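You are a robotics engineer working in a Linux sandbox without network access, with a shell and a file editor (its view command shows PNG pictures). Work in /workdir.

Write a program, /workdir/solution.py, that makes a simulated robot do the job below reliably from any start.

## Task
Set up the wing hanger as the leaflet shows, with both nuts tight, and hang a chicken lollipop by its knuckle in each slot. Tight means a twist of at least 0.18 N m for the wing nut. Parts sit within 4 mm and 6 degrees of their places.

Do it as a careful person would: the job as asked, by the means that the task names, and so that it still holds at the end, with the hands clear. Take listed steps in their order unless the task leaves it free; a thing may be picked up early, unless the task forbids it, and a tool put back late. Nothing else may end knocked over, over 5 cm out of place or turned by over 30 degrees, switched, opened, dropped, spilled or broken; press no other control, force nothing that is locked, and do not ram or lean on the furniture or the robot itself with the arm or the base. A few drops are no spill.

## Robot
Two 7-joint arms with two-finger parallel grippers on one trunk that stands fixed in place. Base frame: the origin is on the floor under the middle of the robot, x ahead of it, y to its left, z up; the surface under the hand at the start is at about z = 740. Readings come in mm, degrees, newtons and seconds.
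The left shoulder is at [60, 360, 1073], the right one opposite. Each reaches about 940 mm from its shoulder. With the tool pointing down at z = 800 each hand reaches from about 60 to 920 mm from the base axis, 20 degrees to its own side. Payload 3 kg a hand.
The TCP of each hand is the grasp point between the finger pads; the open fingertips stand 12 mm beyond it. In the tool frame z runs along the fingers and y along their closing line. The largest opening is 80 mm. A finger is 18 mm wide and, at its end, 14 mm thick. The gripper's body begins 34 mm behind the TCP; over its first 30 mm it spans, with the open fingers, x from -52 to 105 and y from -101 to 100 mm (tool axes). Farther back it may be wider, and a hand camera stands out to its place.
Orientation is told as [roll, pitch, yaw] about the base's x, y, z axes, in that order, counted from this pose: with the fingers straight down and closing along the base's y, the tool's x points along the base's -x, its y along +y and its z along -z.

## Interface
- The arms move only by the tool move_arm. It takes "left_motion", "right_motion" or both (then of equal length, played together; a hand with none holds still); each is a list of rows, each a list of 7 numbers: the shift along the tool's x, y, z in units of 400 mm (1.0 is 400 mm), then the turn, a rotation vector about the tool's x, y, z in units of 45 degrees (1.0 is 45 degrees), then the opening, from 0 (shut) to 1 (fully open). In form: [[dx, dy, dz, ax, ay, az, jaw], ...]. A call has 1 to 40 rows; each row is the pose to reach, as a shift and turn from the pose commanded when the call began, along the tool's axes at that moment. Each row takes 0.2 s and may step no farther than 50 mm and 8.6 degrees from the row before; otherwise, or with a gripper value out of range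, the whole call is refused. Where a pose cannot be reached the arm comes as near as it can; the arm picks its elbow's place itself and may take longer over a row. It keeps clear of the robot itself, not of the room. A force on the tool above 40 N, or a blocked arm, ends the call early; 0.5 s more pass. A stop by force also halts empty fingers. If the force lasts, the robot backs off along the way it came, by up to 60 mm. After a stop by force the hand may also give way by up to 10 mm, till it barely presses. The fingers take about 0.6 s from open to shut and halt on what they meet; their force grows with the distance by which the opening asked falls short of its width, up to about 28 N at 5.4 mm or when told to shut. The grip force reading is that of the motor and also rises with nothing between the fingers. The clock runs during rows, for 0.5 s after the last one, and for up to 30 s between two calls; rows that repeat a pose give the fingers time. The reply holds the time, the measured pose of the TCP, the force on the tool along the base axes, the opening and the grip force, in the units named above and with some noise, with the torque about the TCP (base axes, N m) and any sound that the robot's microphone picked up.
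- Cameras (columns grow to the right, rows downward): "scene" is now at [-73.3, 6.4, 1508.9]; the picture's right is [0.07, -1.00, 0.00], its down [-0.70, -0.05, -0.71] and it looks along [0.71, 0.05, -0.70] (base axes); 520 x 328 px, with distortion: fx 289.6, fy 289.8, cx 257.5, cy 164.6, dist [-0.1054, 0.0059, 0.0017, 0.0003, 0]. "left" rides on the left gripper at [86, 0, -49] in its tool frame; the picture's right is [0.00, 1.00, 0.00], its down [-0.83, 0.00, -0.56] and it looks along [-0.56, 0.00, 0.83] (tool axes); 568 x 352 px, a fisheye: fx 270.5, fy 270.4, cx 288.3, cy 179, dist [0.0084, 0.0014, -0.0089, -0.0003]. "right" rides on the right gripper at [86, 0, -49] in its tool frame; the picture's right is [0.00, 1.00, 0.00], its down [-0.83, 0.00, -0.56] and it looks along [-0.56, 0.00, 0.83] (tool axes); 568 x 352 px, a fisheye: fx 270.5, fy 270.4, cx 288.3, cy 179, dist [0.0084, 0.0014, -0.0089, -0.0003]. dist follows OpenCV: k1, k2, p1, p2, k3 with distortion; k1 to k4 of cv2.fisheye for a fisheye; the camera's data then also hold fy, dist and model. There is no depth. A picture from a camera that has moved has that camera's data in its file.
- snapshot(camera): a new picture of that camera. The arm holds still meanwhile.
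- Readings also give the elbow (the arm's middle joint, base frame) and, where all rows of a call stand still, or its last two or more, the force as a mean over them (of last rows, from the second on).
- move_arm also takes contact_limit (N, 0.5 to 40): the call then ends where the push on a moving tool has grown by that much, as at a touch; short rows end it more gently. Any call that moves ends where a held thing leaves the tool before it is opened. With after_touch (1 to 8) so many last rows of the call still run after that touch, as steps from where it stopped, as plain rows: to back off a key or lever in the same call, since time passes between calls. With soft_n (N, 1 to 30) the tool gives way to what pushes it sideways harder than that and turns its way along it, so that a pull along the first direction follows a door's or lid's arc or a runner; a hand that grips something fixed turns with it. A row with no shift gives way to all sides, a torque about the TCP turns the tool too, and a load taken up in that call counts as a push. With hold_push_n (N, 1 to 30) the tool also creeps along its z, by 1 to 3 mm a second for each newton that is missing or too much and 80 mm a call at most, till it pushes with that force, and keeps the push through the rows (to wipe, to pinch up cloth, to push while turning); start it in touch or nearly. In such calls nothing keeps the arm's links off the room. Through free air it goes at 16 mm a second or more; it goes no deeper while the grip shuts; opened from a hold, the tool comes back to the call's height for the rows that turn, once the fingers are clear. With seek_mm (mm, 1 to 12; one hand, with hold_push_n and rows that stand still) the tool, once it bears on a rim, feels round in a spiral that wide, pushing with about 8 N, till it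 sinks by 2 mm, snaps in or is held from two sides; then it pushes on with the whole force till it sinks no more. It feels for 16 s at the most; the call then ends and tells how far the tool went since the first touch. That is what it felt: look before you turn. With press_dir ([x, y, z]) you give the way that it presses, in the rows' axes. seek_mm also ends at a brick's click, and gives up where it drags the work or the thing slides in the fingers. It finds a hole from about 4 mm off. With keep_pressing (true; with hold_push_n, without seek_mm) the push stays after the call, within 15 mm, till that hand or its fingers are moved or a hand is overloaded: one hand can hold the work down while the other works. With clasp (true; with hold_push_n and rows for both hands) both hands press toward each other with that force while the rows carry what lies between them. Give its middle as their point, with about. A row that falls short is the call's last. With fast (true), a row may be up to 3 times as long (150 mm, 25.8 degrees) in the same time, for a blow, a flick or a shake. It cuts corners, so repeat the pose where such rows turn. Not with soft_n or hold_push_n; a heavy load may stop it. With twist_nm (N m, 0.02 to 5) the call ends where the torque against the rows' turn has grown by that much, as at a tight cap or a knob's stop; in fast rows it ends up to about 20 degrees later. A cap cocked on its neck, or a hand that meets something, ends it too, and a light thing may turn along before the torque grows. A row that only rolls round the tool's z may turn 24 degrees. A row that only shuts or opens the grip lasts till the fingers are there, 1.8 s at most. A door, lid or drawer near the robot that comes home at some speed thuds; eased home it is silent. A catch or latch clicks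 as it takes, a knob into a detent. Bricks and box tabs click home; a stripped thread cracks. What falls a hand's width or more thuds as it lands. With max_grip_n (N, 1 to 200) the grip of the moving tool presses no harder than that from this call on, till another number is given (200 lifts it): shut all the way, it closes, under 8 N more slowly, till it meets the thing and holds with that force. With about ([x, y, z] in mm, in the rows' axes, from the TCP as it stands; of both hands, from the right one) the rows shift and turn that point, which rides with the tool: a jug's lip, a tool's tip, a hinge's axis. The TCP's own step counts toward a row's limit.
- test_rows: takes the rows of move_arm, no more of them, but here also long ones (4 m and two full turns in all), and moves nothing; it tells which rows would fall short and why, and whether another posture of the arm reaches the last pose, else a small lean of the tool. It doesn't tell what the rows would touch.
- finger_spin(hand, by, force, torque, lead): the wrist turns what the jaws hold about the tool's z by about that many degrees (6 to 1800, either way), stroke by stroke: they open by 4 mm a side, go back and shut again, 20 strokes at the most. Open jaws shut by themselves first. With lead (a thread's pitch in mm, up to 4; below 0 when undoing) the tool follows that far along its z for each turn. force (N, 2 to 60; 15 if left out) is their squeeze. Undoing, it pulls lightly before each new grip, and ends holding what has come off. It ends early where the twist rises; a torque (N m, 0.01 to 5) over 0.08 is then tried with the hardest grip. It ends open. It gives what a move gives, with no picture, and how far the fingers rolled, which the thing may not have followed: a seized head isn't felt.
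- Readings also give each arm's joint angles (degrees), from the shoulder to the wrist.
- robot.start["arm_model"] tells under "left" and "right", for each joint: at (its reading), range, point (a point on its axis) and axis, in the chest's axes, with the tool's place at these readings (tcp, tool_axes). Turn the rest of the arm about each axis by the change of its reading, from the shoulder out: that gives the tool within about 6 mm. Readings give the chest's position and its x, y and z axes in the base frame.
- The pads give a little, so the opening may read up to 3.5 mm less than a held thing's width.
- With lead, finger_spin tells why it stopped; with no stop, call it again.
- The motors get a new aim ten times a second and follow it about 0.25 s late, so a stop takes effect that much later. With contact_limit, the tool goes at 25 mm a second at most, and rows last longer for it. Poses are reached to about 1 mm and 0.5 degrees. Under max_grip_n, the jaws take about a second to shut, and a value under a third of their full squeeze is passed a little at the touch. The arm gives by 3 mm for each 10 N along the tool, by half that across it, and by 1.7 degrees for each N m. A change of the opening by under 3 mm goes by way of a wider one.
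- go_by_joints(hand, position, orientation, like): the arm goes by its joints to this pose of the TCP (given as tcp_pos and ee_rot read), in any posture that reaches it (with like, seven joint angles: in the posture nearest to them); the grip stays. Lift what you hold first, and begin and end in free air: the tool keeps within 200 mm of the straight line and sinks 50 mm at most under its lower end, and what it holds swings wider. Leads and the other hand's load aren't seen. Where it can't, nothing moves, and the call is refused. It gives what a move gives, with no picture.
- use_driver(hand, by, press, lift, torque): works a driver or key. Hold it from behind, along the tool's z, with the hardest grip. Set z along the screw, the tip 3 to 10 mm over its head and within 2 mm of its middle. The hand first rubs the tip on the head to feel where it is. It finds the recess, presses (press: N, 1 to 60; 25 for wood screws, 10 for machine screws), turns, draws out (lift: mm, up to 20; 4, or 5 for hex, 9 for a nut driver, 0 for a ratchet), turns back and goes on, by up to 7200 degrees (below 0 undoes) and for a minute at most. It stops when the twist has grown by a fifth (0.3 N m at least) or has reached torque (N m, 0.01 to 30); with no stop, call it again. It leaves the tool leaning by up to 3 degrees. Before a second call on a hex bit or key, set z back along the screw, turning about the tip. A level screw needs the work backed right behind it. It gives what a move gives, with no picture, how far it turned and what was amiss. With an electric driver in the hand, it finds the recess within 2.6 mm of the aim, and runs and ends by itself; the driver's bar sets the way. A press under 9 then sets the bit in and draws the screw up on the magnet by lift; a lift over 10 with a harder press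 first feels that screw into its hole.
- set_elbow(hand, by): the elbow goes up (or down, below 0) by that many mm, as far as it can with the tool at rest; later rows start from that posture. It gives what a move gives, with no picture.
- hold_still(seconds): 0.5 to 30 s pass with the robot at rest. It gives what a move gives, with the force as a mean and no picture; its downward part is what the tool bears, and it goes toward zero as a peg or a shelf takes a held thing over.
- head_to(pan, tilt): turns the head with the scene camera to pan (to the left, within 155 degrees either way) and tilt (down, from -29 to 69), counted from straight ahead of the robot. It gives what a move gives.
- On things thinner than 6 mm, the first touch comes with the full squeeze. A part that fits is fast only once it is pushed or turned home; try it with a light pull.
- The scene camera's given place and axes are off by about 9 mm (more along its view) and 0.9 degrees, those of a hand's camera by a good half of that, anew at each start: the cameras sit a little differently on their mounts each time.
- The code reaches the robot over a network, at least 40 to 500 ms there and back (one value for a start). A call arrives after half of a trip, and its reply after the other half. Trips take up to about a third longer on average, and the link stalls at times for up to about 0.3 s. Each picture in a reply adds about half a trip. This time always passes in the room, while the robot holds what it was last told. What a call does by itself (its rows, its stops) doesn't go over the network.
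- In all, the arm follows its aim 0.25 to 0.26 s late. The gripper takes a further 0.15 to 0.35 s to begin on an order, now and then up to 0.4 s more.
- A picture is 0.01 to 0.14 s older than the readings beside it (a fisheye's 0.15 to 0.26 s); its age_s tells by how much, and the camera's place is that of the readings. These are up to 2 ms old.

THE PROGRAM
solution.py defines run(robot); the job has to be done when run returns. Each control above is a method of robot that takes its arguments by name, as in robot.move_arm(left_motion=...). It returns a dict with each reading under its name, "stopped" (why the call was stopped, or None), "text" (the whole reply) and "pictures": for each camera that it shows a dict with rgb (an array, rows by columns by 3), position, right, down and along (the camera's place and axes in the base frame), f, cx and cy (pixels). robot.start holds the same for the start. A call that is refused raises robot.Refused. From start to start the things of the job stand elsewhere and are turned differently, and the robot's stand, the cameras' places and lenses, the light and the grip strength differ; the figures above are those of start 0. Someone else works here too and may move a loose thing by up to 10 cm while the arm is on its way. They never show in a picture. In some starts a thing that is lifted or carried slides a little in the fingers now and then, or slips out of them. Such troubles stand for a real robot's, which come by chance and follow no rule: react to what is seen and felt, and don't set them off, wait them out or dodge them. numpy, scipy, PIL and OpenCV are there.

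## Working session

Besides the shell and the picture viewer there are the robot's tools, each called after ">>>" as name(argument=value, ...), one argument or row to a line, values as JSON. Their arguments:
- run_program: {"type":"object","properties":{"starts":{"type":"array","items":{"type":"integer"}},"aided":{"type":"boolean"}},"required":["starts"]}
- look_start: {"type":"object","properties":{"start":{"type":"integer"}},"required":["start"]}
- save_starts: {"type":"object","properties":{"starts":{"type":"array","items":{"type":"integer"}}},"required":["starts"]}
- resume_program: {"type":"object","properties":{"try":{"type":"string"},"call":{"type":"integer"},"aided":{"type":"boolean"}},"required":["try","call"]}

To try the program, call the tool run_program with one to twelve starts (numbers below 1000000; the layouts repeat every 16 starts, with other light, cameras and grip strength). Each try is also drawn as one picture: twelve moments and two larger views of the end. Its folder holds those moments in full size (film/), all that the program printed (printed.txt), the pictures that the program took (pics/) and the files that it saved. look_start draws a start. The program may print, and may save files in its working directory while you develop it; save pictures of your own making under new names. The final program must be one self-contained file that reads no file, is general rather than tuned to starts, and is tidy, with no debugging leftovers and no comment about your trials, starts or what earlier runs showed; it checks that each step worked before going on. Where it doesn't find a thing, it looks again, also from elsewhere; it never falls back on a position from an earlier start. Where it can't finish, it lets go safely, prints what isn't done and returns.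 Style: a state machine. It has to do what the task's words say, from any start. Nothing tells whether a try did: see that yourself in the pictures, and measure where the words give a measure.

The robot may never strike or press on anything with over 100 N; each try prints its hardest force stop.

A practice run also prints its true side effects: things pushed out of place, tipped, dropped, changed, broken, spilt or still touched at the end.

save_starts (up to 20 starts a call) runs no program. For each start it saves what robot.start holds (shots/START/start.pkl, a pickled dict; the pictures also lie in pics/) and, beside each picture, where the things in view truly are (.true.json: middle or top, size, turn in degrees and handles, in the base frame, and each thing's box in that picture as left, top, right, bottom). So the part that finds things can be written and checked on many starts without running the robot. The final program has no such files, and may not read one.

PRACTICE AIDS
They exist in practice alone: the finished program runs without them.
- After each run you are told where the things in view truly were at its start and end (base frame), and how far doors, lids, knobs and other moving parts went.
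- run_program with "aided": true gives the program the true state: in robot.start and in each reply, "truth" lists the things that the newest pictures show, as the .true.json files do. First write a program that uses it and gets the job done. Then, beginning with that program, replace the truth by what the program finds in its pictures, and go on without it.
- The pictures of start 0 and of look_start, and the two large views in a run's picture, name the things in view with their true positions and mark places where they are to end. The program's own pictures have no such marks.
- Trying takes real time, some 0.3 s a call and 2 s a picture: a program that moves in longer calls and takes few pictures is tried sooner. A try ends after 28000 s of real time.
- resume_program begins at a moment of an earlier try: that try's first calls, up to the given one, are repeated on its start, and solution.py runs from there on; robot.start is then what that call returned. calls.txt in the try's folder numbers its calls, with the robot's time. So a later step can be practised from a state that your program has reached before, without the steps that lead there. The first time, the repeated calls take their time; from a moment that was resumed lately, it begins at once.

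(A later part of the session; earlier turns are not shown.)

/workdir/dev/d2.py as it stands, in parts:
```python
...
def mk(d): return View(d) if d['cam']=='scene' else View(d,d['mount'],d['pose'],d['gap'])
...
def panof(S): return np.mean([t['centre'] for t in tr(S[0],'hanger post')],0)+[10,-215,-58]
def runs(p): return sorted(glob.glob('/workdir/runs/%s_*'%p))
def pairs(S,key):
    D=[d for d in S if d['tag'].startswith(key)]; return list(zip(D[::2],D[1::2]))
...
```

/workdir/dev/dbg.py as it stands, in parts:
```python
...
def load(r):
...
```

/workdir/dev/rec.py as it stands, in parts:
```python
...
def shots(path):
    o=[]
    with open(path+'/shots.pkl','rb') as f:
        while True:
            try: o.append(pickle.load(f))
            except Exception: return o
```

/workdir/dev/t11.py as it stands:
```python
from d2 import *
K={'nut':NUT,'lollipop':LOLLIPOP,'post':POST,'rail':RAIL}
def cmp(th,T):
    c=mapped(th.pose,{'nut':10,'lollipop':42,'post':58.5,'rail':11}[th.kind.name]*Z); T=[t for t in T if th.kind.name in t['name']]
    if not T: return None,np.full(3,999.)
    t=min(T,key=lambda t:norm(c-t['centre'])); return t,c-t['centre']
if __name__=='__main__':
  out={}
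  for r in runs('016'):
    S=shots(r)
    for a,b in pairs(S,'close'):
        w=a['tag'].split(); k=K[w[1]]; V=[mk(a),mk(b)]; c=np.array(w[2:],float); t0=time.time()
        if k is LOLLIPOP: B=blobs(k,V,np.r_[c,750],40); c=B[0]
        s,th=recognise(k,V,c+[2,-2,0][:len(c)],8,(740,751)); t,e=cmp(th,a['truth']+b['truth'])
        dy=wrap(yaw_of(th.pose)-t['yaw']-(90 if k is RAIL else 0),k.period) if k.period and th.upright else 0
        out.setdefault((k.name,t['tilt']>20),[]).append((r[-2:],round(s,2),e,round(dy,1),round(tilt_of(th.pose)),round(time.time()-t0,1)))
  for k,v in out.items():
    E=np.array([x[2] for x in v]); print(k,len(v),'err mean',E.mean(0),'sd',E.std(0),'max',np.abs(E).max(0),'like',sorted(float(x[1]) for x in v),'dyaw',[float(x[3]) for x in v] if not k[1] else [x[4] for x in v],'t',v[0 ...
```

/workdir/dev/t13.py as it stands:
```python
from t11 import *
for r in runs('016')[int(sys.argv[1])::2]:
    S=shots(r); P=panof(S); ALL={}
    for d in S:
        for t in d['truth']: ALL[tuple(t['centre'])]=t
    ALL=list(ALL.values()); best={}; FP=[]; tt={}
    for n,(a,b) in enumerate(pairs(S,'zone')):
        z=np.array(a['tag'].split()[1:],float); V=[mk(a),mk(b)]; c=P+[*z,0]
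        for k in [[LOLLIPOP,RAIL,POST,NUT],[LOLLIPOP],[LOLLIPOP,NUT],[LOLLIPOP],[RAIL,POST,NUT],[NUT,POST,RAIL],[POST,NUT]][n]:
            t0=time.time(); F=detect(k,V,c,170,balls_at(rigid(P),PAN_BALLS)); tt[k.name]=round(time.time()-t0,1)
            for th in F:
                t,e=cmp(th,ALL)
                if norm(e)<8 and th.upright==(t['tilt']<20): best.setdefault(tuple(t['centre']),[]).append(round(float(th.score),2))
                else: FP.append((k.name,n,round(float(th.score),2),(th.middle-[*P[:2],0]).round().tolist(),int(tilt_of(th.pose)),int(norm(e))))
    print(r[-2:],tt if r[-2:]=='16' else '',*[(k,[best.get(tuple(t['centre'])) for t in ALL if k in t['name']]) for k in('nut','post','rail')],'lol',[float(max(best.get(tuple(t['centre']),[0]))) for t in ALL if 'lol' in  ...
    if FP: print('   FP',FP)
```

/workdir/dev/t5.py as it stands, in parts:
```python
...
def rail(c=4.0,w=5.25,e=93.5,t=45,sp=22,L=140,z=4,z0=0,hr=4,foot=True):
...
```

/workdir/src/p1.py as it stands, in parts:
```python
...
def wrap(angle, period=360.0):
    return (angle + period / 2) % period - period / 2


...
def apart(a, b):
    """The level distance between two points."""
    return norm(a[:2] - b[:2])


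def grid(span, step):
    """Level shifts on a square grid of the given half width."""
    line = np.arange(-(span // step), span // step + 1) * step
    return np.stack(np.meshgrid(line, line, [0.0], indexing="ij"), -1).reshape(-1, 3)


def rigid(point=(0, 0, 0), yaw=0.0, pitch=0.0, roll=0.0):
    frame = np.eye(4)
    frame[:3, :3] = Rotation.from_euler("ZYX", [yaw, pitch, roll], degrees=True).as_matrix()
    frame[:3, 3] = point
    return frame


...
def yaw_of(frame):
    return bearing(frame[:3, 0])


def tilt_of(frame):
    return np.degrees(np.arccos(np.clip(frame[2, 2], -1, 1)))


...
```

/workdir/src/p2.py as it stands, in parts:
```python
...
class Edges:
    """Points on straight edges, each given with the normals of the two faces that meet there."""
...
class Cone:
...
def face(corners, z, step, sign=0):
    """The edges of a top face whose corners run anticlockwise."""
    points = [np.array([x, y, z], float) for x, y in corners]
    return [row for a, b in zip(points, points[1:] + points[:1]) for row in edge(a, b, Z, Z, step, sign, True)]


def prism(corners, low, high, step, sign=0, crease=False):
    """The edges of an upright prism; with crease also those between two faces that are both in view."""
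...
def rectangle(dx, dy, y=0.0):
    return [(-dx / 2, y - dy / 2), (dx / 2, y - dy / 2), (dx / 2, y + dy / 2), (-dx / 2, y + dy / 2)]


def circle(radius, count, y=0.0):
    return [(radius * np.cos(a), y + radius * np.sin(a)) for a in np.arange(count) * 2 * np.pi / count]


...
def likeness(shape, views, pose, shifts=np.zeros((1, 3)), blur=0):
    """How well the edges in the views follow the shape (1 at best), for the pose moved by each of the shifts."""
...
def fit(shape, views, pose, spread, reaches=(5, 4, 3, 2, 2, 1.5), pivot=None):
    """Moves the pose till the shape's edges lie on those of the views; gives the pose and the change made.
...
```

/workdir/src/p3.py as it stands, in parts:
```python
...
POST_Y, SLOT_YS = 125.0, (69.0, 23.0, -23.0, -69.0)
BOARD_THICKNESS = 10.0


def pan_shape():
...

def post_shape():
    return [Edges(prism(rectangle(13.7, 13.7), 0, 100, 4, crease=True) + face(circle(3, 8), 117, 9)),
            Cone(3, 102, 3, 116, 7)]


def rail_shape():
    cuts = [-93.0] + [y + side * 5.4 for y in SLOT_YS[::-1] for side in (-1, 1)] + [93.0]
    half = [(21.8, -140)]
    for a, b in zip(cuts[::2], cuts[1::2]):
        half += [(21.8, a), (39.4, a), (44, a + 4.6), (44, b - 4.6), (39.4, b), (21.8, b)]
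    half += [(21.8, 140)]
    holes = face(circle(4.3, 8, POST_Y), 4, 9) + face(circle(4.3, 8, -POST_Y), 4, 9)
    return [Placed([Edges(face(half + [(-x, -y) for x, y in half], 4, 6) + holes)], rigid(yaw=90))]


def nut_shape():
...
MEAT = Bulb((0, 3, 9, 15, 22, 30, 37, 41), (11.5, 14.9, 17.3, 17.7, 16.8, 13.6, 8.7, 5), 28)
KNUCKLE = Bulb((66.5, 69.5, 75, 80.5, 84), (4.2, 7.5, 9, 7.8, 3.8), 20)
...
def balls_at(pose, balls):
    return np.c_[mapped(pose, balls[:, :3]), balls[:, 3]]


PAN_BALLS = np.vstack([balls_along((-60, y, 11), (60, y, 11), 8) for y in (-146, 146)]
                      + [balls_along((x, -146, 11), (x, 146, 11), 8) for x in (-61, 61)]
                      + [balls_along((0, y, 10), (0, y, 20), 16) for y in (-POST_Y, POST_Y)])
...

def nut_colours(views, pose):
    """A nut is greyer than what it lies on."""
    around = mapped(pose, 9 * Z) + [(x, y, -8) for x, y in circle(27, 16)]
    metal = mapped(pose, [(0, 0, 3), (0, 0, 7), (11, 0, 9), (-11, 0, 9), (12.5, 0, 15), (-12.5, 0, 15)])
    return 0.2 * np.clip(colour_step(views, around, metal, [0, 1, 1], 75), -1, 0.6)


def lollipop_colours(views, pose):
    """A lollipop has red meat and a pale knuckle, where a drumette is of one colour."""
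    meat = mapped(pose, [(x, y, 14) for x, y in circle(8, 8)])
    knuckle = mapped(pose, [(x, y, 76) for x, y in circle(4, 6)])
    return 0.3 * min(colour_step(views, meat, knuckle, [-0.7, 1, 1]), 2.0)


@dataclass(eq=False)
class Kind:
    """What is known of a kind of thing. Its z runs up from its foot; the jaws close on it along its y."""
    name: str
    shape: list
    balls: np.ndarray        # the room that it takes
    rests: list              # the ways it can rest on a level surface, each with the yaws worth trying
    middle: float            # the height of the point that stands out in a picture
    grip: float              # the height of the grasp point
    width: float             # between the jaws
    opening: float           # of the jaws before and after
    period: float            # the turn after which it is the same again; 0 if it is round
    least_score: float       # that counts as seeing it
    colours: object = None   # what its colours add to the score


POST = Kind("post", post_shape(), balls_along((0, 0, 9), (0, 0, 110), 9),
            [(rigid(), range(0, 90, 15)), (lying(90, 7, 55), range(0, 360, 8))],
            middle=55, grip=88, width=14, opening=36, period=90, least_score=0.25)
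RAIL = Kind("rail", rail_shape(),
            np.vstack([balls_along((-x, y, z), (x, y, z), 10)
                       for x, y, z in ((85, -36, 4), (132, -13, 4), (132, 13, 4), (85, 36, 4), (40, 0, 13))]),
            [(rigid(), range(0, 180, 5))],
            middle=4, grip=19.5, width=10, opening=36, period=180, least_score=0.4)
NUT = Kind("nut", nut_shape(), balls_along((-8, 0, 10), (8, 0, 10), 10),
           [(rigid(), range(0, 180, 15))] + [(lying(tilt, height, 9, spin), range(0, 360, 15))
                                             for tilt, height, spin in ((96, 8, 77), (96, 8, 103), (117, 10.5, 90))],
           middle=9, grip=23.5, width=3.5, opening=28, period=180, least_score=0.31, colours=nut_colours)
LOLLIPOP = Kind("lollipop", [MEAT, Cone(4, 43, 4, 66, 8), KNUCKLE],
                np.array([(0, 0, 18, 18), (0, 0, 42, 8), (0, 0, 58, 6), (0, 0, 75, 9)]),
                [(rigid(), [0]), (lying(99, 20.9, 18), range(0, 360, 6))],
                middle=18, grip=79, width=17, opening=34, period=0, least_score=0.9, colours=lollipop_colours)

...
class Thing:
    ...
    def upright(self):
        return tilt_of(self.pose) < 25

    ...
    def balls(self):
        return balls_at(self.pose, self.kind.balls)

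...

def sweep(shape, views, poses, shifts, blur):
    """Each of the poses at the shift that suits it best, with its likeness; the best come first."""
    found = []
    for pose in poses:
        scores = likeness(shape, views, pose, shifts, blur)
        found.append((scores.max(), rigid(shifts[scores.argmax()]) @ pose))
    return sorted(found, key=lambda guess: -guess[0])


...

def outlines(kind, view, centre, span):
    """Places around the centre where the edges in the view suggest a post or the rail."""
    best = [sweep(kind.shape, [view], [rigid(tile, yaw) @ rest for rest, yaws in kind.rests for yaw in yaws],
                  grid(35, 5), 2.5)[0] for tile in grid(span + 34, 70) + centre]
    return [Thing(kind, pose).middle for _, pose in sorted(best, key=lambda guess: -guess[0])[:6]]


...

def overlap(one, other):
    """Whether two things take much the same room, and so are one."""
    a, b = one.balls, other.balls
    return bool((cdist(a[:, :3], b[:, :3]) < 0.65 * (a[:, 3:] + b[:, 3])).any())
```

View /workdir/v/a.png

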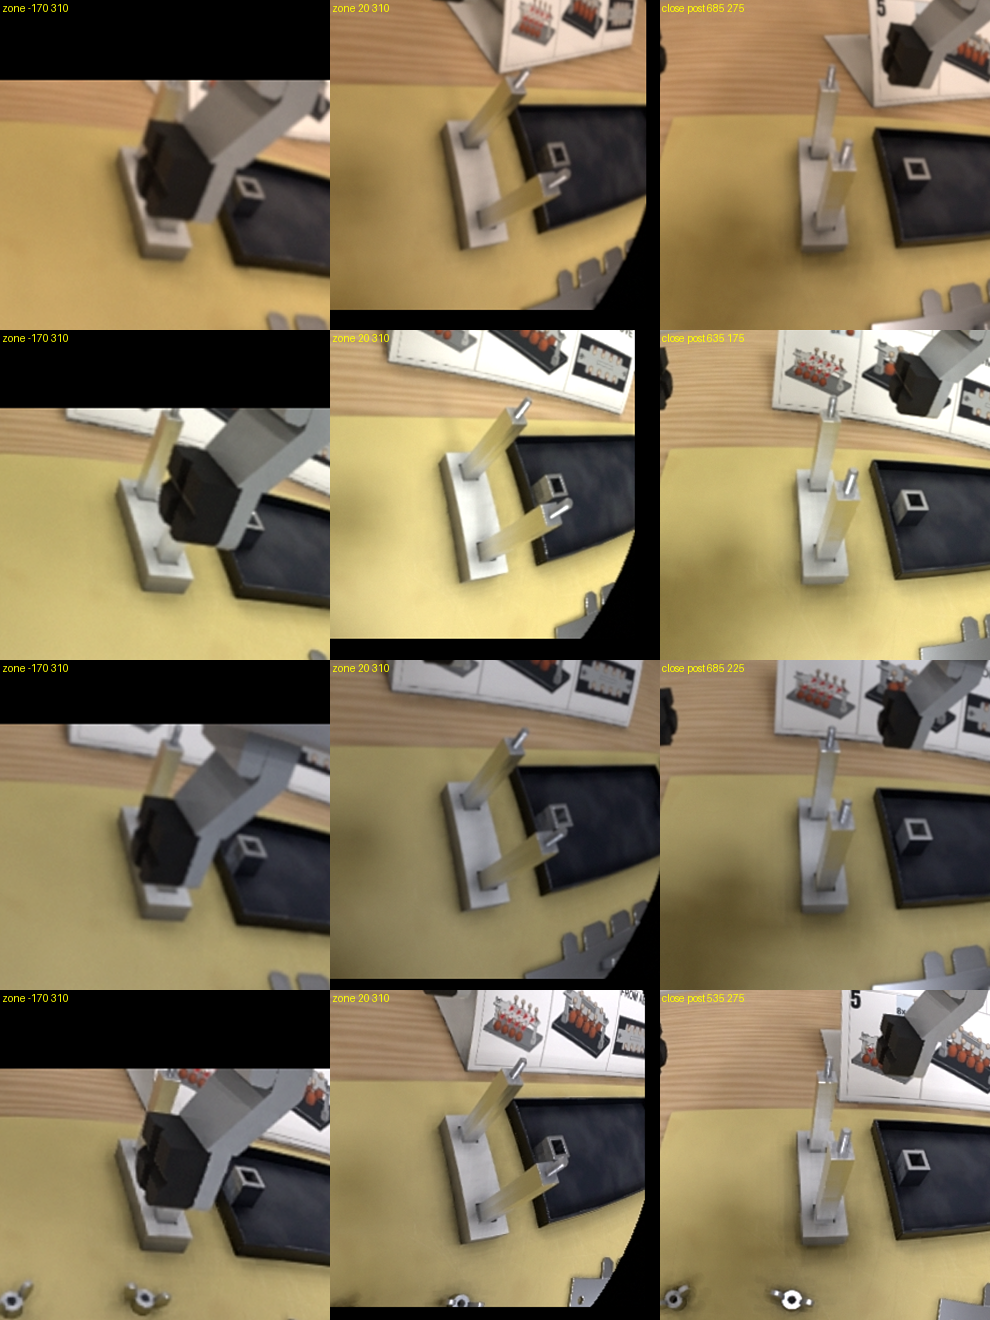

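```bash
cd /workdir/runs; for r in 013_start8 013_start7 012_start6; do echo == $r; ls $r | tr '\n' ' '; echo; f=$r/log.txt; [ -f $f ] || f=$r/printed.txt; grep -E "^hanger post|^slotted|^wing|posts|PAN|post over|rail over|nut over" $f | cut -c1-170 | head -24; done
```

```text
== 013_start8
calls.txt film film.png log.txt mount.pkl pics printed.txt shots.pkl solution.py 
76s post over off [  0.   -0.2 -29. ] yaw -90.0 tilt 0 gap 13.8 F [ 0.4 -0.9 -0.5]
100s post over off [ -0.4  -0.5 -28.5] yaw -90.0 tilt 0 gap 13.5 F [-0.2 -0.6 -0.5]
posts [array([680., -65., 812.]), array([680., 185., 812.])]
131s rail over off [-0.3 -0.3 -8.6] yaw -90.0 tilt 1 gap 9.8 F [-0.5 -0.2 -4.9]
158s nut over off [  0.6   0.1 -13.5] yaw 0.0 tilt 1 gap 3.4 F [-0.1 -0.5 -0.7]
PAN by posts [679.5  60.  812. ] 0.22918189575410042
PAN by posts [679.5  60.  812. ] 0.22918189575410042
325s nut over off [  -0.6 -250.   -48.4] yaw -38.0 tilt 0 gap 0.0 F [-0.8  0.3  0.2]
PAN by posts [679.5  60.  812. ] 0.22918189575410042
PAN by posts [679.5  60.  812. ] 0.22918189575410042
PAN by posts [679.5  60.  812. ] 0.22918189575410042
PAN by posts [679.5  60.  812. ] 0.22918189575410042
PAN by posts [679.5  60.  812. ] 0.22918189575410042
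== 013_start7
calls.txt film film.png log.txt mount.pkl pics printed.txt shots.pkl solution.py 
72s post over off [  0.1  -0.5 -28.6] yaw -90.0 tilt 0 gap 13.1 F [-0.6 -0.6 -0.7]
99s post over off [ -0.2   0.1 -30. ] yaw -90.0 tilt 0 gap 13.7 F [ 0.   0.  -0.4]
PAN by posts [730.5  10.  812. ] 0.22918189575410042
PAN by posts [730.5  10.  812. ] 0.22918189575410042
posts [array([ 731., -115.,  812.]), array([730., 135., 812.])]
127s rail over off [-0.4  0.1 -8.3] yaw -90.0 tilt 0 gap 9.9 F [ 0.2 -0.3 -4.8]
189s nut over off [  0.    0.1 -13. ] yaw 0.0 tilt 0 gap 3.1 F [ 0.1 -0.7  0.2]
PAN by posts [729.5  10.  812. ] -0.22918189575410042
PAN by posts [729.5  10.  812. ] -0.22918189575410042
361s nut over off [  0.8   0.2 -12.8] yaw -180.0 tilt 0 gap 3.2 F [-0.8 -0.1 -0.6]
PAN ('drip pan', [730.0, 12.0, 766.0], -90.0, 0, [750.0, 782.0])
PAN by posts [730.   11.5 812.5] -0.0
PAN by posts [730.   11.5 812.5] -0.0
== 012_start6
calls.txt film film.png mount.pkl pics printed.txt shots.pkl solution.py 
79s post over off [ -0.1  -0.4 -28.5] yaw -90.0 tilt 0 gap 13.8 F [ 0.2  0.3 -0.9]
109s post over off [ -0.1  -0.8 -30.2] yaw -90.0 tilt 0 gap 13.8 F [ 0.  -0.6 -0.3]
posts [array([ 680., -165.,  812.]), array([680.,  85., 812.])]
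146s rail over off [-0.6  0.3 -7.2] yaw -90.0 tilt 0 gap 10.0 F [-0.9 -1.  -5.3]
174s nut over off [ -0.9  -0.3 -12.8] yaw 0.0 tilt 0 gap 3.5 F [-0.6  0.  -1. ]
```

```bash
cd /workdir/runs; grep -l "left the tool" */log.txt */printed.txt 2>/dev/null; grep -h -B3 -A2 "left the tool" 01[1-4]*/log.txt 2>/dev/null | cut -c1-260 | head -30; python3 - <<'E'
import json
d=json.load(open('/workdir/shots/10/'+[f for f in __import__('os').listdir('/workdir/shots/10') if f=='pics'][0]+'/000_scene.true.json'))
T=d if isinstance(d,list) else d.get('things',d)
for t in T: print(t['name'],t['centre'],t['size'],t['yaw'],t.get('tilt'))
E
```

```text
009_start0/printed.txt
hanger post [535.0, 275.0, 808.0] [14.0, 14.0, 117.0] -90.0 0
hanger post [605.0, 275.0, 808.0] [14.0, 14.0, 117.0] -90.0 0
slotted rail [430.0, 100.0, 761.0] [280.0, 90.0, 22.0] -90.0 0
chicken lollipop [412.0, -308.0, 792.0] [36.0, 36.0, 84.0] 8.0 0
chicken lollipop [499.0, -310.0, 792.0] [36.0, 36.0, 84.0] 12.0 0
chicken lollipop [588.0, -398.0, 754.0] [36.0, 36.0, 84.0] 137.0 99
chicken lollipop [621.0, -250.0, 796.0] [36.0, 36.0, 84.0] -90.0 0
chicken lollipop [420.0, -180.0, 796.0] [36.0, 36.0, 84.0] -90.0 0
chicken lollipop [487.0, -180.0, 796.0] [36.0, 36.0, 84.0] -90.0 0
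chicken lollipop [559.0, -222.0, 796.0] [36.0, 36.0, 84.0] 87.0 0
chicken lollipop [621.0, -180.0, 796.0] [36.0, 36.0, 84.0] -90.0 0
wing nut [393.0, 307.0, 760.0] [32.0, 16.0, 20.0] -79.0 0
wing nut [455.0, 339.0, 760.0] [32.0, 16.0, 20.0] -159.0 0
steel dish [520.0, -215.0, 756.0] [150.0, 280.0, 12.0] -90.0 0
yellow prep board [520.0, 60.0, 755.0] [760.0, 320.0, 30.0] -90.0 0
drip pan [580.0, 60.0, 766.0] [300.0, 130.0, 32.0] -90.0 0
```

```bash
cd /workdir; python3 - <<'E'
import json,glob
for k in range(16):
    A={}
    for f in glob.glob(f'shots/{k}/pics/*.true.json'):
        d=json.load(open(f)); T=d if isinstance(d,list) else d.get('things',d)
        for t in T: A[tuple(t['centre'])]=t
    P=[t for t in A.values() if t['name']=='drip pan']
    if not P: print(k,'nopan'); continue
    p=P[0]['centre']
    print(k,p[:2],[(t['name'][:9],int(t['centre'][0]-p[0]),int(t['centre'][1]-p[1]),int(t['foot_top_z'][1]))+((t['size'][:2],t['yaw']) if 'obl' in t['name'] else ()) for t in A.values() if not any(s in t['name'] for s in('post','rail','lolli','nut','steel','board','pan','leaflet')) and abs(t['centre'][1]-p[1])<700])
E
ls shots
```

```text
0 [730.0, 60.0] []
1 [580.0, 10.0] []
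2 [680.0, -40.0] []
3 [730.0, 10.0] []
4 [730.0, -90.0] []
5 [580.0, 60.0] []
6 [680.0, -40.0] []
7 [730.0, 10.0] []
8 [680.0, 60.0] []
9 [630.0, 10.0] []
10 [580.0, 60.0] []
11 [730.0, 60.0] []
12 nopan
13 [730.0, -40.0] []
14 [680.0, 10.0] []
15 [680.0, 110.0] []
0
1
10
11
12
13
14
15
2
3
4
5
6
7
8
9
```

```bash
cd /workdir/dev; cat > t18.py <<'E'
from d2 import *
import json
L={}
for r in runs('016'):
    S=shots(r); P=panof(S); A={}
    for d in S:
        for t in d['truth']: A[tuple(t['centre'])]=t
    print(int(r[-2:])%16,P[:2],[(t['name'][:7],int(t['centre'][0]-P[0]),int(t['centre'][1]-P[1]),int(t['foot_top_z'][1]))+((t['size'][:2],t['yaw']) if 'obl' in t['name'] else ()) for t in A.values() if not any(s in t['name'] for s in('post','rail','lolli','nut','steel','board','pan','leaflet','drum')) and abs(t['centre'][1]-P[1])<750], 'drum top',max([t['foot_top_z'][1] for t in A.values() if 'drum' in t['name']]+[0]))
for k in range(16):
    A={}
    for f in glob.glob(f'/workdir/shots/{k}/pics/*.true.json'):
        d=json.load(open(f)); T=d if isinstance(d,list) else d.get('things',d)
        for t in T: A[tuple(t['centre'])]=t
    print(k,{n:sum(n in t['name'] for t in A.values()) for n in('post','rail','nut','lolli')},end='; ')
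E
python3 t18.py
```

```text
0 [730.  60.] [('oblong ', 90, -510, 752, [125.0, 200.0], 180.0)] drum top 773.0
2 [680. -40.] [('oblong ', 90, -510, 752, [125.0, 200.0], -180.0)] drum top 773.0
3 [730.  10.] [('oblong ', 90, -510, 752, [125.0, 200.0], -180.0)] drum top 773.0
5 [580.  60.] [('oblong ', 90, -510, 752, [125.0, 200.0], -180.0)] drum top 773.0
9 [630.  10.] [('oblong ', 90, -510, 752, [125.0, 200.0], -180.0)] drum top 773.0
10 [580.  60.] [('oblong ', 90, -510, 752, [125.0, 200.0], -180.0)] drum top 773.0
14 [680.  10.] [('oblong ', 90, -510, 752, [125.0, 200.0], 180.0)] drum top 773.0
15 [680. 110.] [('oblong ', 90, -510, 752, [125.0, 200.0], -180.0)] drum top 773.0
0 {'post': 2, 'rail': 1, 'nut': 2, 'lolli': 8}; 1 {'post': 2, 'rail': 1, 'nut': 2, 'lolli': 8}; 2 {'post': 2, 'rail': 1, 'nut': 2, 'lolli': 8}; 3 {'post': 2, 'rail': 1, 'nut': 2, 'lolli': 8}; 4 {'post': 2, 'rail': 1, 'nut': 2, 'lolli': 8}; 5 {'post': 2, 'rail': 1, 'nut': 2, 'lolli': 8}; 6 {'post': 2, 'rail': 1, 'nut': 2, 'lolli': 8}; 7 {'post': 2, 'rail': 1, 'nut': 2, 'lolli': 8}; 8 {'post': 2, 'rail': 1, 'nut': 2, 'lolli': 8}; 9 {'post': 2, 'rail': 1, 'nut': 2, 'lolli': 8}; 10 {'post': 2, 'rail': 1, 'nut': 2, 'lolli': 8}; 11 {'post': 2, 'rail': 1, 'nut': 2, 'lolli': 8}; 12 {'post': 2, 'rail': 1, 'nut': 2, 'lolli': 8}; 13 {'post': 2, 'rail': 1, 'nut': 2, 'lolli': 8}; 14 {'post': 2, 'rail': 1, 'nut': 2, 'lolli': 8}; 15 {'post': 2, 'rail': 1, 'nut': 2, 'lolli': 8}; 
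```

```bash
cd /workdir/dev; cat > t19.py <<'E'
from t11 import *
for r in runs('016'):
    S=shots(r); P=panof(S); o=[]
    for nm,(a,b) in (('zone',pairs(S,'zone')[6]),('close',pairs(S,'close post')[0])):
        V=[mk(a),mk(b)]; T=[t for t in S[0]['truth'] if 'post' in t['name']]
        for step,blur,VV in((5,2.5,V),(3,1.5,V)):
            t0=time.time(); G=grid(120,step); n=round(len(G)**.5); c=P+[-10,215,0]
            M=np.max([likeness(POST.shape,VV,rigid(c,y),G,blur) for y in range(0,90,15)],0).reshape(n,n).astype(np.float32)
            pk=(M==cv2.dilate(M,np.ones((7,7)))); pts=(G+c).reshape(n,n,3)[pk]; sc=M[pk]; i=np.argsort(-sc)[:4]
            o.append(nm+str(step)+':'+' '.join(('*' if min(apart(pts[k],np.array(t['centre'])) for t in T)<6 else '')+'%.2f'%sc[k] for k in i))
    print(r[-2:],' | '.join(o),round(time.time()-t0,1))
E
python3 t19.py
```

```text
16 zone5:*0.16 *0.13 0.12 0.11 | zone3:*0.18 *0.18 0.13 0.13 | close5:*0.20 *0.18 0.15 0.15 | close3:*0.24 *0.24 0.19 0.16 4.5
18 zone5:*0.14 *0.14 0.13 0.12 | zone3:*0.20 *0.17 0.13 0.13 | close5:*0.21 *0.18 0.15 0.15 | close3:*0.25 *0.23 0.17 0.17 1.9
19 zone5:*0.16 *0.14 0.10 0.09 | zone3:*0.20 *0.19 0.12 0.11 | close5:*0.21 0.17 *0.17 0.16 | close3:*0.26 *0.24 0.20 0.18 2.0
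21 zone5:*0.14 *0.14 0.10 0.08 | zone3:*0.21 *0.18 0.12 0.11 | close5:*0.20 *0.20 0.15 0.14 | close3:*0.26 *0.26 0.17 0.17 6.3
25 zone5:*0.16 *0.15 0.11 0.10 | zone3:*0.22 *0.21 0.12 0.11 | close5:*0.22 0.16 0.16 *0.16 | close3:*0.27 *0.22 0.18 0.17 2.2
26 zone5:*0.17 *0.13 0.11 0.11 | zone3:*0.20 *0.19 0.12 0.12 | close5:*0.22 *0.20 0.18 0.15 | close3:*0.27 *0.27 0.22 0.20 3.4
30 zone5:*0.15 0.14 *0.14 0.14 | zone3:*0.21 *0.18 0.16 0.15 | close5:*0.19 *0.16 0.15 0.14 | close3:*0.24 *0.21 0.18 0.15 2.0
31 zone5:*0.19 *0.14 0.11 0.10 | zone3:*0.24 *0.19 0.12 0.11 | close5:*0.23 *0.18 0.17 0.16 | close3:*0.29 *0.25 0.20 0.20 3.5
```

```bash
cd /workdir/src; python3 - <<'E'
s=open('p3.py').read()
s=s.replace('''def nut_colours(views, pose):''','''def post_marks(views, pose):
    """A post's edges end where it does, unlike those of a board or a dish."""
    return 0 if tilt_of(pose) < UPRIGHT else -0.1 - likeness(POST.shape, views, pose, np.outer([-90, 90], pose[:3, 2]), 1).max()


def rail_marks(views, pose):
    """The rail's outline is like nothing else."""
    return 0


def nut_marks(views, pose):''').replace('def lollipop_colours','def lollipop_marks')
s=s.replace("BOARD_THICKNESS = 10.0\n","BOARD_THICKNESS = 10.0\nUPRIGHT = 25.0\n").replace("tilt_of(self.pose) < 25","tilt_of(self.pose) < UPRIGHT")
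s=s.replace('''@dataclass(eq=False)
class Kind:''','''@dataclass(eq=False)
class Grip:
    height: float            # of the grasp point over the thing's foot
    width: float             # between the shut jaws
    opening: float           # of the jaws before and after


@dataclass(eq=False)
class Kind:''')
s=s.replace('''    grip: float              # the height of the grasp point
    width: float             # between the jaws
    opening: float           # of the jaws before and after
''','''    grip: Grip               # when it stands
    side_grip: Grip          # when it lies
''').replace("    colours: object = None   # what its colours add to the score\n","    marks: object            # what adds to its score besides its edges\n")
s=s.replace("middle=55, grip=88, width=14, opening=36, period=90, least_score=0.25)","middle=55, grip=Grip(88, 14, 36), side_grip=Grip(86, 14, 40),\n            period=90, least_score=0.25, marks=post_marks)")
s=s.replace("middle=4, grip=19.5, width=10, opening=36, period=180, least_score=0.4)","middle=4, grip=Grip(19.5, 10, 36), side_grip=None,\n            period=180, least_score=0.4, marks=rail_marks)")
s=s.replace("middle=9, grip=23.5, width=3.5, opening=28, period=180, least_score=0.31, colours=nut_colours)","middle=9, grip=Grip(23.5, 3.5, 28), side_grip=Grip(14, 31, 48),\n           period=180, least_score=0.31, marks=nut_marks)")
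s=s.replace("middle=18, grip=79, width=17, opening=34, period=0, least_score=0.9, colours=lollipop_colours)","middle=18, grip=Grip(79, 16.5, 34), side_grip=Grip(75, 17, 36),\n                period=0, least_score=0.9, marks=lollipop_marks)\nMEAT_GRIP = Grip(19, 34, 54)")
a=s.index('def outlines('); b=s.index('def overlap(')
s=s[:a]+'''def outlines(kind, views, centre, span):
    """Places around the centre where the edges in the views suggest a post or the rail."""
    points = []
    for rest, yaws in kind.rests:
        step, used = (3, views) if kind is POST and tilt_of(rest) < UPRIGHT else (5, views[:1])
        best = []
        for tile in grid(span + 29, 60) + centre:
            guesses = sweep(kind.shape, used, [rigid(tile, yaw) @ rest for yaw in yaws], grid(30, step), step / 2)
            best += ranked(Thing(kind, pose, score + kind.marks(used, pose)) for score, pose in guesses[:6])[:1]
        points += [thing.middle for thing in ranked(best)[:4]]
    return points


def ranked(things):
    return sorted(things, key=lambda thing: -thing.score)


def refine(thing, views, spread=4.0):
    """The thing, fitted to the views and scored."""
    kind = thing.kind
    lean = 6.0 if kind is RAIL or not thing.upright else 0.0
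    pose, _ = fit(kind.shape, views, thing.pose, [spread] * 3 + [lean, lean, 8], pivot=rigid(thing.middle))
    return Thing(kind, pose, likeness(kind.shape, views, pose)[0] + kind.marks(views, pose))


def recognise(kind, views, point, board):
    """The ways in which a thing of this kind may rest near the point, on the board or on the table."""
    step, guesses = 2.0 if kind is NUT else 3.0, []
    for (rest, yaws), height in product(kind.rests, (board + 1, board - BOARD_THICKNESS)):
        poses = [rigid((*point[:2], height), yaw) @ rest for yaw in yaws]
        score, pose = sweep(kind.shape, views, poses, grid(4 * step, step), step / 2)[0]
        guesses.append(Thing(kind, pose, score))
    return [refine(guess, views) for guess in ranked(guesses)[:4]]


def detect(kind, views, centre, span, taken):
    """The things of this kind within span of a centre on the board's level, but not inside the taken balls."""
    def free(point):
        return (norm(taken[:, :3] - point, axis=1) > taken[:, 3] + 3).all()

    points = list(filter(free, (blobs if kind in (NUT, LOLLIPOP) else outlines)(kind, views, centre, span)))
    things = []
    for thing in ranked(thing for point in points[:10] for thing in recognise(kind, views, point, centre[2])):
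        resting = -BOARD_THICKNESS - 10 < thing.bottom - centre[2] < 12 and free(thing.middle)
        if thing.score > kind.least_score and resting and not any(overlap(thing, other) for other in things):
            things.append(thing)
    return things


'''+s[b:]
open('p3.py','w').write(s)
E
cd ../dev; sed -i 's/for k in \[\[LOLLIPOP,RAIL,POST,NUT\],\[LOLLIPOP\],\[LOLLIPOP,NUT\],\[LOLLIPOP\],\[RAIL,POST,NUT\],\[NUT,POST,RAIL\],\[POST,NUT\]\]\[n\]/for k in [[LOLLIPOP,POST],[LOLLIPOP],[LOLLIPOP],[LOLLIPOP],[RAIL,POST,NUT],[NUT],[POST,NUT]][n]/' t13.py; (timeout 560 python3 t13.py 0 > /tmp/o0 2>&1 & timeout 560 python3 t13.py 1 > /tmp/o1 2>&1; wait); cat /tmp/o0 /tmp/o1 | cut -c1-420
```

```text
16 {'lollipop': 1.5, 'post': 10.0, 'rail': 7.1, 'nut': 7.2} ('nut', [[0.39, 0.51], [0.35]]) ('post', [[0.34], None]) ('rail', [[0.76]]) lol [1.2, 1.14, 1.2, 1.13, 1.15, 1.18, 1.1, 1.2]
   FP [('post', 0, 0.33, [-269.0, -453.0, 795.0], 0, 704), ('post', 0, 0.3, [-192.0, -262.0, 758.0], 89, 505), ('post', 0, 0.28, [-68.0, -207.0, 808.0], 0, 422), ('post', 0, 0.26, [-89.0, -210.0, 794.0], 0, 427), ('post', 4, 0.38, [-258.0, -142.0, 795.0], 0, 415), ('post', 4, 0.36, [-259.0, 282.0, 806.0], 0, 223), ('nut', 5, 0.31, [-182.0, 215.0, 746.0], 114, 17), ('post', 6, 0.4, [-71.0, 88.0, 806.0], 0, 129), ('pos
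19  ('nut', [[0.47], [0.49]]) ('post', [None, None]) ('rail', [[0.77]]) lol [1.14, 1.21, 1.18, 1.17, 1.16, 1.17, 1.26, 1.23]
   FP [('post', 0, 0.42, [-269.0, -417.0, 795.0], 0, 670), ('post', 0, 0.41, [-256.0, -60.0, 797.0], 0, 346), ('post', 0, 0.36, [-330.0, -189.0, 795.0], 0, 494), ('post', 0, 0.27, [-122.0, -195.0, 795.0], 0, 417), ('post', 0, 0.26, [-188.0, -260.0, 745.0], 87, 503), ('post', 4, 0.38, [-259.0, 276.0, 795.0], 0, 222), ('post', 4, 0.33, [-272.0, -160.0, 804.0], 0, 438), ('post', 4, 0.27, [-6.0, 205.0, 758.0], 92, 57), (
25  ('nut', [[0.52], [0.41]]) ('post', [None, None]) ('rail', [[0.83]]) lol [1.21, 1.18, 1.16, 1.21, 1.09, 1.15, 1.24, 1.07]
   FP [('post', 0, 0.32, [-191.0, -261.0, 757.0], 88, 503), ('post', 0, 0.28, [-267.0, -452.0, 795.0], 0, 702), ('post', 0, 0.26, [-266.0, -147.0, 807.0], 0, 424), ('post', 0, 0.25, [-267.0, -83.0, 795.0], 0, 371), ('post', 4, 0.42, [-272.0, -81.0, 805.0], 0, 372), ('post', 4, 0.4, [-260.0, 270.0, 806.0], 0, 221), ('post', 4, 0.36, [-271.0, -35.0, 795.0], 0, 336), ('post', 4, 0.28, [-7.0, 205.0, 759.0], 91, 57), ('po
30  ('nut', [[0.62], [0.48]]) ('post', [None, None]) ('rail', [[0.76]]) lol [1.21, 1.1, 1.1, 1.13, 1.11, 1.23, 1.23, 1.05]
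   FP [('post', 0, 0.25, [-68.0, -206.0, 806.0], 0, 422), ('post', 4, 0.35, [-258.0, 281.0, 795.0], 0, 223), ('post', 4, 0.34, [-258.0, -121.0, 807.0], 0, 397), ('post', 4, 0.33, [-258.0, -72.0, 806.0], 0, 356), ('post', 4, 0.3, [-256.0, 198.0, 805.0], 0, 211), ('post', 4, 0.25, [-7.0, 204.0, 759.0], 92, 58), ('post', 6, 0.4, [-72.0, 128.0, 794.0], 0, 91), ('post', 6, 0.4, [-70.0, 94.0, 806.0], 0, 123), ('post', 6, 0
18  ('nut', [[0.43, 0.49], [0.54]]) ('post', [None, None]) ('rail', [[0.79]]) lol [1.1, 0.97, 1.25, 1.13, 1.17, 1.2, 1.22, 1.18]
   FP [('post', 0, 0.26, [16.0, -196.0, 756.0], 86, 414), ('post', 4, 0.44, [-271.0, -79.0, 805.0], 0, 370), ('post', 4, 0.36, [-259.0, -148.0, 795.0], 0, 421), ('post', 4, 0.35, [41.0, 223.0, 808.0], 0, 18), ('post', 4, 0.34, [-7.0, 206.0, 752.0], 96, 64), ('post', 4, 0.31, [-271.0, -30.0, 806.0], 0, 333), ('post', 6, 0.38, [-70.0, 91.0, 795.0], 0, 126), ('post', 6, 0.33, [214.0, 245.0, 806.0], 0, 191), ('post', 6, 
21  ('nut', [[0.48], [0.5]]) ('post', [None, None]) ('rail', [[0.8]]) lol [1.14, 1.09, 1.13, 1.08, 1.13, 1.15, 1.08, 1.14]
   FP [('lollipop', 0, 1.01, [-42.0, -405.0, 759.0], 99, 35), ('post', 0, 0.27, [-63.0, -204.0, 803.0], 0, 419), ('post', 4, 0.46, [-259.0, -124.0, 795.0], 0, 401), ('post', 4, 0.38, [-261.0, 281.0, 795.0], 0, 225), ('post', 4, 0.29, [-7.0, 206.0, 758.0], 90, 57), ('post', 4, 0.28, [37.0, 251.0, 757.0], 87, 65), ('post', 6, 0.36, [-70.0, 88.0, 795.0], 0, 129), ('post', 6, 0.3, [-58.0, 88.0, 795.0], 0, 128)]
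26  ('nut', [[0.53], [0.45]]) ('post', [None, None]) ('rail', [[0.81]]) lol [1.1, 1.17, 1.14, 1.18, 1.16, 1.21, 1.19, 1.13]
   FP [('post', 0, 0.31, [-192.0, -262.0, 757.0], 88, 504), ('post', 0, 0.25, [-118.0, -206.0, 796.0], 0, 427), ('post', 4, 0.38, [-259.0, -138.0, 806.0], 0, 412), ('post', 4, 0.37, [-6.0, 205.0, 756.0], 92, 59), ('post', 4, 0.36, [-271.0, -80.0, 805.0], 0, 371), ('post', 4, 0.32, [-271.0, -41.0, 806.0], 0, 341), ('post', 4, 0.31, [-269.0, 280.0, 794.0], 0, 233), ('post', 4, 0.26, [-8.0, 223.0, 806.0], 0, 34), ('post
31  ('nut', [[0.51], [0.38]]) ('post', [[0.4], None]) ('rail', [[0.77]]) lol [1.23, 1.24, 1.19, 1.09, 1.12, 1.22, 1.24, 1.15]
   FP [('post', 0, 0.38, [-191.0, -257.0, 757.0], 89, 500), ('post', 0, 0.31, [-61.0, -206.0, 798.0], 0, 420), ('post', 0, 0.29, [-73.0, -204.0, 809.0], 0, 419), ('post', 4, 0.45, [-259.0, 282.0, 795.0], 0, 224), ('post', 4, 0.27, [-270.0, -161.0, 794.0], 0, 438), ('post', 4, 0.26, [37.0, 222.0, 806.0], 0, 14), ('post', 4, 0.25, [-6.0, 205.0, 758.0], 91, 57), ('post', 6, 0.34, [-71.0, 88.0, 795.0], 0, 129), ('post', 
```

```bash
cd /workdir/dev; cat > t20.py <<'E'
from t11 import *
top=[Edges(face(rectangle(13.7,13.7),100,2.7)+face(circle(3,8),117,9)),Cone(3,102,3,116,7)]
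shaft=[Edges([r for r in prism(rectangle(13.7,13.7),20,100,8,crease=True) if abs(r[1][2])>.5])]
for r in runs('016')[int(sys.argv[1])::2]:
    S=shots(r); P=panof(S); T=[t for t in S[0]['truth'] if 'post' in t['name']]; res={}
    for nm,(a,b),c in (('z6',pairs(S,'zone')[6],[20,310]),('z4',pairs(S,'zone')[4],[-170,60]),('z0',pairs(S,'zone')[0],[-150,-230]),('close',pairs(S,'close post')[0],[-10,215])):
        V=[mk(a),mk(b)]; G=grid(150,3); n=round(len(G)**.5); c=P+[*c,0]
        A=np.array([[[likeness(sh,[v],rigid(c,y),G,1.5) for v in V] for sh in(top,shaft)] for y in range(0,90,15)])
        for key,M in (('top',A[:,0].mean(1)),('min2',A.mean(2).min(1)),('min4',A.min((1,2))),('topmin',A[:,0].min(1))):
            M=M.max(0).reshape(n,n).astype(np.float32)
            pk=(M==cv2.dilate(M,np.ones((9,9)))); pts=(G+c).reshape(n,n,3)[pk]; sc=M[pk]
            true=np.array([min(apart(p,np.array(t['centre'])) for t in T)<6 for p in pts])
            res.setdefault(key,[]).append(nm+' '+' '.join('*%.2f'%x for x in sc[true])*(nm in('z6','close'))+' %.2f'%sc[~true].max())
    for k,v in res.items(): print(r[-2:],k,' | '.join(v))
E
(python3 t20.py 0 > /tmp/o0 2>&1 & python3 t20.py 1 > /tmp/o1 2>&1; wait); cat /tmp/o0 /tmp/o1 | sort -k2,2 -s
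```

```text
16 min2 z6 *0.11 0.13 | z4  0.11 | z0  0.11 | close *0.20 *0.24 0.13
19 min2 z6 *0.10 0.10 | z4  0.11 | z0  0.12 | close *0.22 *0.17 0.12
25 min2 z6 *0.11 0.11 | z4  0.09 | z0  0.11 | close *0.25 *0.19 0.13
30 min2 z6 *0.09 0.12 | z4  0.09 | z0  0.11 | close *0.20 *0.20 0.10
18 min2 z6 *0.10 0.12 | z4  0.10 | z0  0.12 | close *0.21 *0.20 0.14
21 min2 z6 *0.08 0.11 | z4  0.11 | z0  0.11 | close *0.21 *0.20 0.11
26 min2 z6 *0.11 0.12 | z4  0.08 | z0  0.10 | close *0.22 *0.23 0.14
31 min2 z6 *0.11 0.11 | z4  0.11 | z0  0.13 | close *0.25 *0.22 0.11
16 min4 z6 *0.08 0.09 | z4  0.08 | z0  0.08 | close *0.18 *0.23 0.09
19 min4 z6 *0.08 0.09 | z4  0.09 | z0  0.09 | close *0.22 *0.14 0.10
25 min4 z6 *0.08 0.07 | z4  0.06 | z0  0.08 | close *0.25 *0.16 0.08
30 min4 z6 *0.06 0.07 | z4  0.07 | z0  0.09 | close *0.19 *0.18 0.07
18 min4 z6 *0.08 0.08 | z4  0.08 | z0  0.09 | close *0.21 *0.18 0.09
21 min4 z6 *0.06 0.08 | z4  0.08 | z0  0.10 | close *0.20 *0.19 0.09
26 min4 z6 *0.08 0.11 | z4  0.05 | z0  0.10 | close *0.19 *0.21 0.09
31 min4 z6 *0.07 0.09 | z4  0.07 | z0  0.12 | close *0.24 *0.22 0.09
16 top z6 *0.17 *0.21 0.16 | z4  0.18 | z0  0.14 | close *0.25 *0.24 0.16
19 top z6 *0.17 *0.22 0.14 | z4  0.14 | z0  0.16 | close *0.22 *0.17 0.16
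25 top z6 *0.17 *0.23 0.17 | z4  0.12 | z0  0.14 | close *0.26 *0.19 0.13
30 top z6 *0.19 *0.19 0.16 | z4  0.15 | z0  0.15 | close *0.26 *0.20 0.17
18 top z6 *0.18 *0.21 0.17 | z4  0.14 | z0  0.13 | close *0.26 *0.20 0.17
21 top z6 *0.17 *0.14 0.14 | z4  0.13 | z0  0.15 | close *0.27 *0.20 0.15
26 top z6 *0.13 *0.21 0.16 | z4  0.15 | z0  0.16 | close *0.22 *0.23 0.16
31 top z6 *0.16 *0.17 0.14 | z4  0.15 | z0  0.14 | close *0.25 *0.22 0.13
16 topmin z6 *0.16 *0.19 0.14 | z4  0.16 | z0  0.12 | close *0.24 *0.24 0.14
19 topmin z6 *0.13 *0.20 0.13 | z4  0.12 | z0  0.13 | close *0.22 *0.14 0.15
25 topmin z6 *0.13 *0.19 0.13 | z4  0.11 | z0  0.14 | close *0.26 *0.17 0.10
30 topmin z6 *0.15 *0.17 0.13 | z4  0.15 | z0  0.13 | close *0.24 *0.18 0.14
18 topmin z6 *0.14 *0.19 0.14 | z4  0.11 | z0  0.13 | close *0.26 *0.18 0.14
21 topmin z6 *0.16 *0.11 0.12 | z4  0.11 | z0  0.15 | close *0.27 *0.19 0.11
26 topmin z6 *0.12 *0.15 0.14 | z4  0.13 | z0  0.15 | close *0.22 *0.21 0.15
31 topmin z6 *0.14 *0.13 0.12 | z4  0.11 | z0  0.12 | close *0.24 *0.22 0.09
```

```bash
cd /workdir/src; python3 - <<'E'
s=open('p3.py').read()
a=s.index('def post_shape'); b=s.index('def rail_shape')
s=s[:a]+'''def post_parts():
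    shaft = [row for row in prism(rectangle(13.7, 13.7), 0, 100, 5, crease=True) if row[0][2] < 100]
    top = face(rectangle(13.7, 13.7), 100, 2.7) + face(circle(3, 8), 117, 9)
    return [[Edges(shaft)], [Edges(top), Cone(3, 102, 3, 116, 7)]]


'''+s[b:]
a=s.index('def post_marks'); b=s.index('def nut_marks')
s=s[:a]+s[b:]
s=s.replace('def nut_marks','def nut_colours').replace('def lollipop_marks','def lollipop_colours')
s=s.replace("    shape: list\n","    parts: list              # of its shape, each of which has to show\n")
s=s.replace("    marks: object            # what adds to its score besides its edges\n","""    colours: object = None   # what its colours add to the score

    @property
    def shape(self):
        return sum(self.parts, [])
""")
s=s.replace('post_shape(), balls','post_parts(), balls').replace('"rail", rail_shape()','"rail", [rail_shape()]').replace('"nut", nut_shape()','"nut", [nut_shape()]').replace('[MEAT, Cone(4, 43, 4, 66, 8), KNUCKLE],','[[MEAT, Cone(4, 43, 4, 66, 8), KNUCKLE]],')
s=s.replace("least_score=0.25, marks=post_marks","least_score=0.15").replace(", marks=rail_marks","").replace("marks=nut_marks","colours=nut_colours").replace("marks=lollipop_marks","colours=lollipop_colours")
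s=s.replace("def sweep(shape, views,","def sweep(parts, views,").replace("scores = likeness(shape, views, pose, shifts, blur)\n        found","scores = np.min([likeness(part, views, pose, shifts, blur) for part in parts], 0)\n        found")
s=s.replace('''        best = []
        for tile in grid(span + 29, 60) + centre:
            guesses = sweep(kind.shape, used, [rigid(tile, yaw) @ rest for yaw in yaws], grid(30, step), step / 2)
            best += ranked(Thing(kind, pose, score + kind.marks(used, pose)) for score, pose in guesses[:6])[:1]
        points += [thing.middle for thing in ranked(best)[:4]]
''','''        best = [sweep(kind.parts, used, [rigid(tile, yaw) @ rest for yaw in yaws], grid(30, step), step / 2)[0]
                for tile in grid(span + 29, 60) + centre]
        points += [thing.middle for thing in ranked(Thing(kind, pose, score) for score, pose in best)[:5]]
''')
s=s.replace("    return Thing(kind, pose, likeness(kind.shape, views, pose)[0] + kind.marks(views, pose))","""    score = min(likeness(part, views, pose)[0] for part in kind.parts)
    return Thing(kind, pose, score + (kind.colours(views, pose) if kind.colours else 0))""")
s=s.replace("sweep(kind.shape, views, poses","sweep(kind.parts, views, poses").replace("(blobs if kind in (NUT, LOLLIPOP) else outlines)","(blobs if kind.colours else outlines)")
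open('p3.py','w').write(s)
E
cd ../dev; cat > t21.py <<'E'
from t11 import *
for r in runs('016')[int(sys.argv[1])::2]:
    S=shots(r); P=panof(S); T=[t for t in S[0]['truth'] if 'post' in t['name']]; res=[]
    for nm,(a,b),c in (('z4',pairs(S,'zone')[4],[-170,60]),('z0',pairs(S,'zone')[0],[-150,-230]),('close',pairs(S,'close post')[0],[-40,215]),('close',pairs(S,'close post')[1],[-40,215])):
        V=[mk(a),mk(b)]; t0=time.time(); F=detect(POST,V,P+[*c,0],170,balls_at(rigid(P),PAN_BALLS))
        res.append(nm+' '+' '.join(('*%.2f(%.1f,%.0f)'%(f.score,norm(cmp(f,T)[1]),wrap(yaw_of(f.pose),90)) if norm(cmp(f,T)[1])<5 else '%s%.2f'%('u' if f.upright else 'l',f.score)) for f in F))
    print(r[-2:],' | '.join(res),round(time.time()-t0))
E
(python3 t21.py 0 > /tmp/o0 2>&1 & python3 t21.py 1 > /tmp/o1 2>&1; wait); cat /tmp/o0 /tmp/o1
```

```text
16 z4 l0.46 l0.30 l0.30 l0.19 u0.16 u0.15 | z0 l0.49 l0.41 l0.37 l0.27 l0.20 | close l0.38 l0.29 *0.28(1.6,-0) *0.28(1.6,1) l0.25 | close l0.36 *0.31(1.7,0) l0.31 *0.28(1.5,0) l0.28 l0.21 l0.19 u0.16 10
19 z4 l0.30 l0.26 l0.22 u0.18 u0.16 | z0 l0.41 l0.34 l0.15 | close l0.40 l0.39 l0.35 *0.32(1.5,-0) *0.32(2.0,-0) l0.27 l0.17 | close l0.40 *0.32(1.1,0) *0.31(1.2,-0) l0.17 l0.16 9
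25 z4 l0.33 l0.31 l0.28 u0.17 u0.16 | z0 l0.41 l0.39 l0.39 l0.35 l0.34 | close l0.42 l0.42 l0.36 *0.35(2.3,0) l0.33 l0.28 *0.27(2.4,0) l0.25 l0.23 l0.22 l0.17 u0.15 | close l0.36 *0.36(1.6,0) *0.33(2.1,0) l0.26 l0.26 l0.19 u0.15 9
30 z4 l0.46 l0.31 l0.28 u0.17 u0.16 | z0 l0.40 l0.35 l0.24 l0.18 | close l0.48 l0.41 *0.26(1.4,0) *0.25(1.3,0) l0.25 l0.17 | close l0.32 l0.32 l0.29 *0.28(0.5,0) *0.27(0.8,-0) l0.18 l0.17 10
18 z4 l0.34 l0.28 u0.19 u0.18 u0.16 u0.15 | z0 l0.37 l0.35 l0.33 l0.32 l0.25 u0.17 | close l0.47 l0.43 *0.30(0.8,0) *0.30(0.8,0) l0.25 l0.15 | close l0.35 *0.30(1.3,0) *0.30(1.2,0) l0.28 l0.22 l0.19 u0.16 l0.16 9
21 z4 l0.30 l0.28 u0.18 l0.17 u0.16 | z0 l0.45 l0.40 l0.26 u0.20 | close l0.55 l0.50 l0.45 l0.42 *0.34(1.8,0) *0.33(1.3,0) l0.22 l0.21 | close l0.38 *0.37(1.6,-0) l0.36 l0.33 *0.26(1.2,1) l0.24 u0.18 u0.18 l0.17 l0.17 u0.16 u0.15 10
26 z4 l0.37 l0.27 l0.27 u0.20 u0.16 l0.15 | z0 l0.45 l0.42 l0.38 l0.24 u0.20 | close l0.47 l0.45 *0.40(1.7,0) *0.37(0.9,-0) l0.32 l0.19 l0.15 | close *0.39(1.4,-0) *0.37(1.8,0) l0.34 u0.16 l0.16 l0.15 9
31 z4 l0.31 l0.31 l0.20 | z0 l0.51 l0.41 l0.39 l0.35 l0.32 u0.19 l0.17 | close l0.45 *0.38(1.7,0) *0.31(1.9,0) l0.29 l0.26 l0.26 l0.24 l0.22 l0.17 u0.16 | close *0.35(1.7,0) *0.34(1.5,0) l0.25 l0.18 l0.17 9
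```

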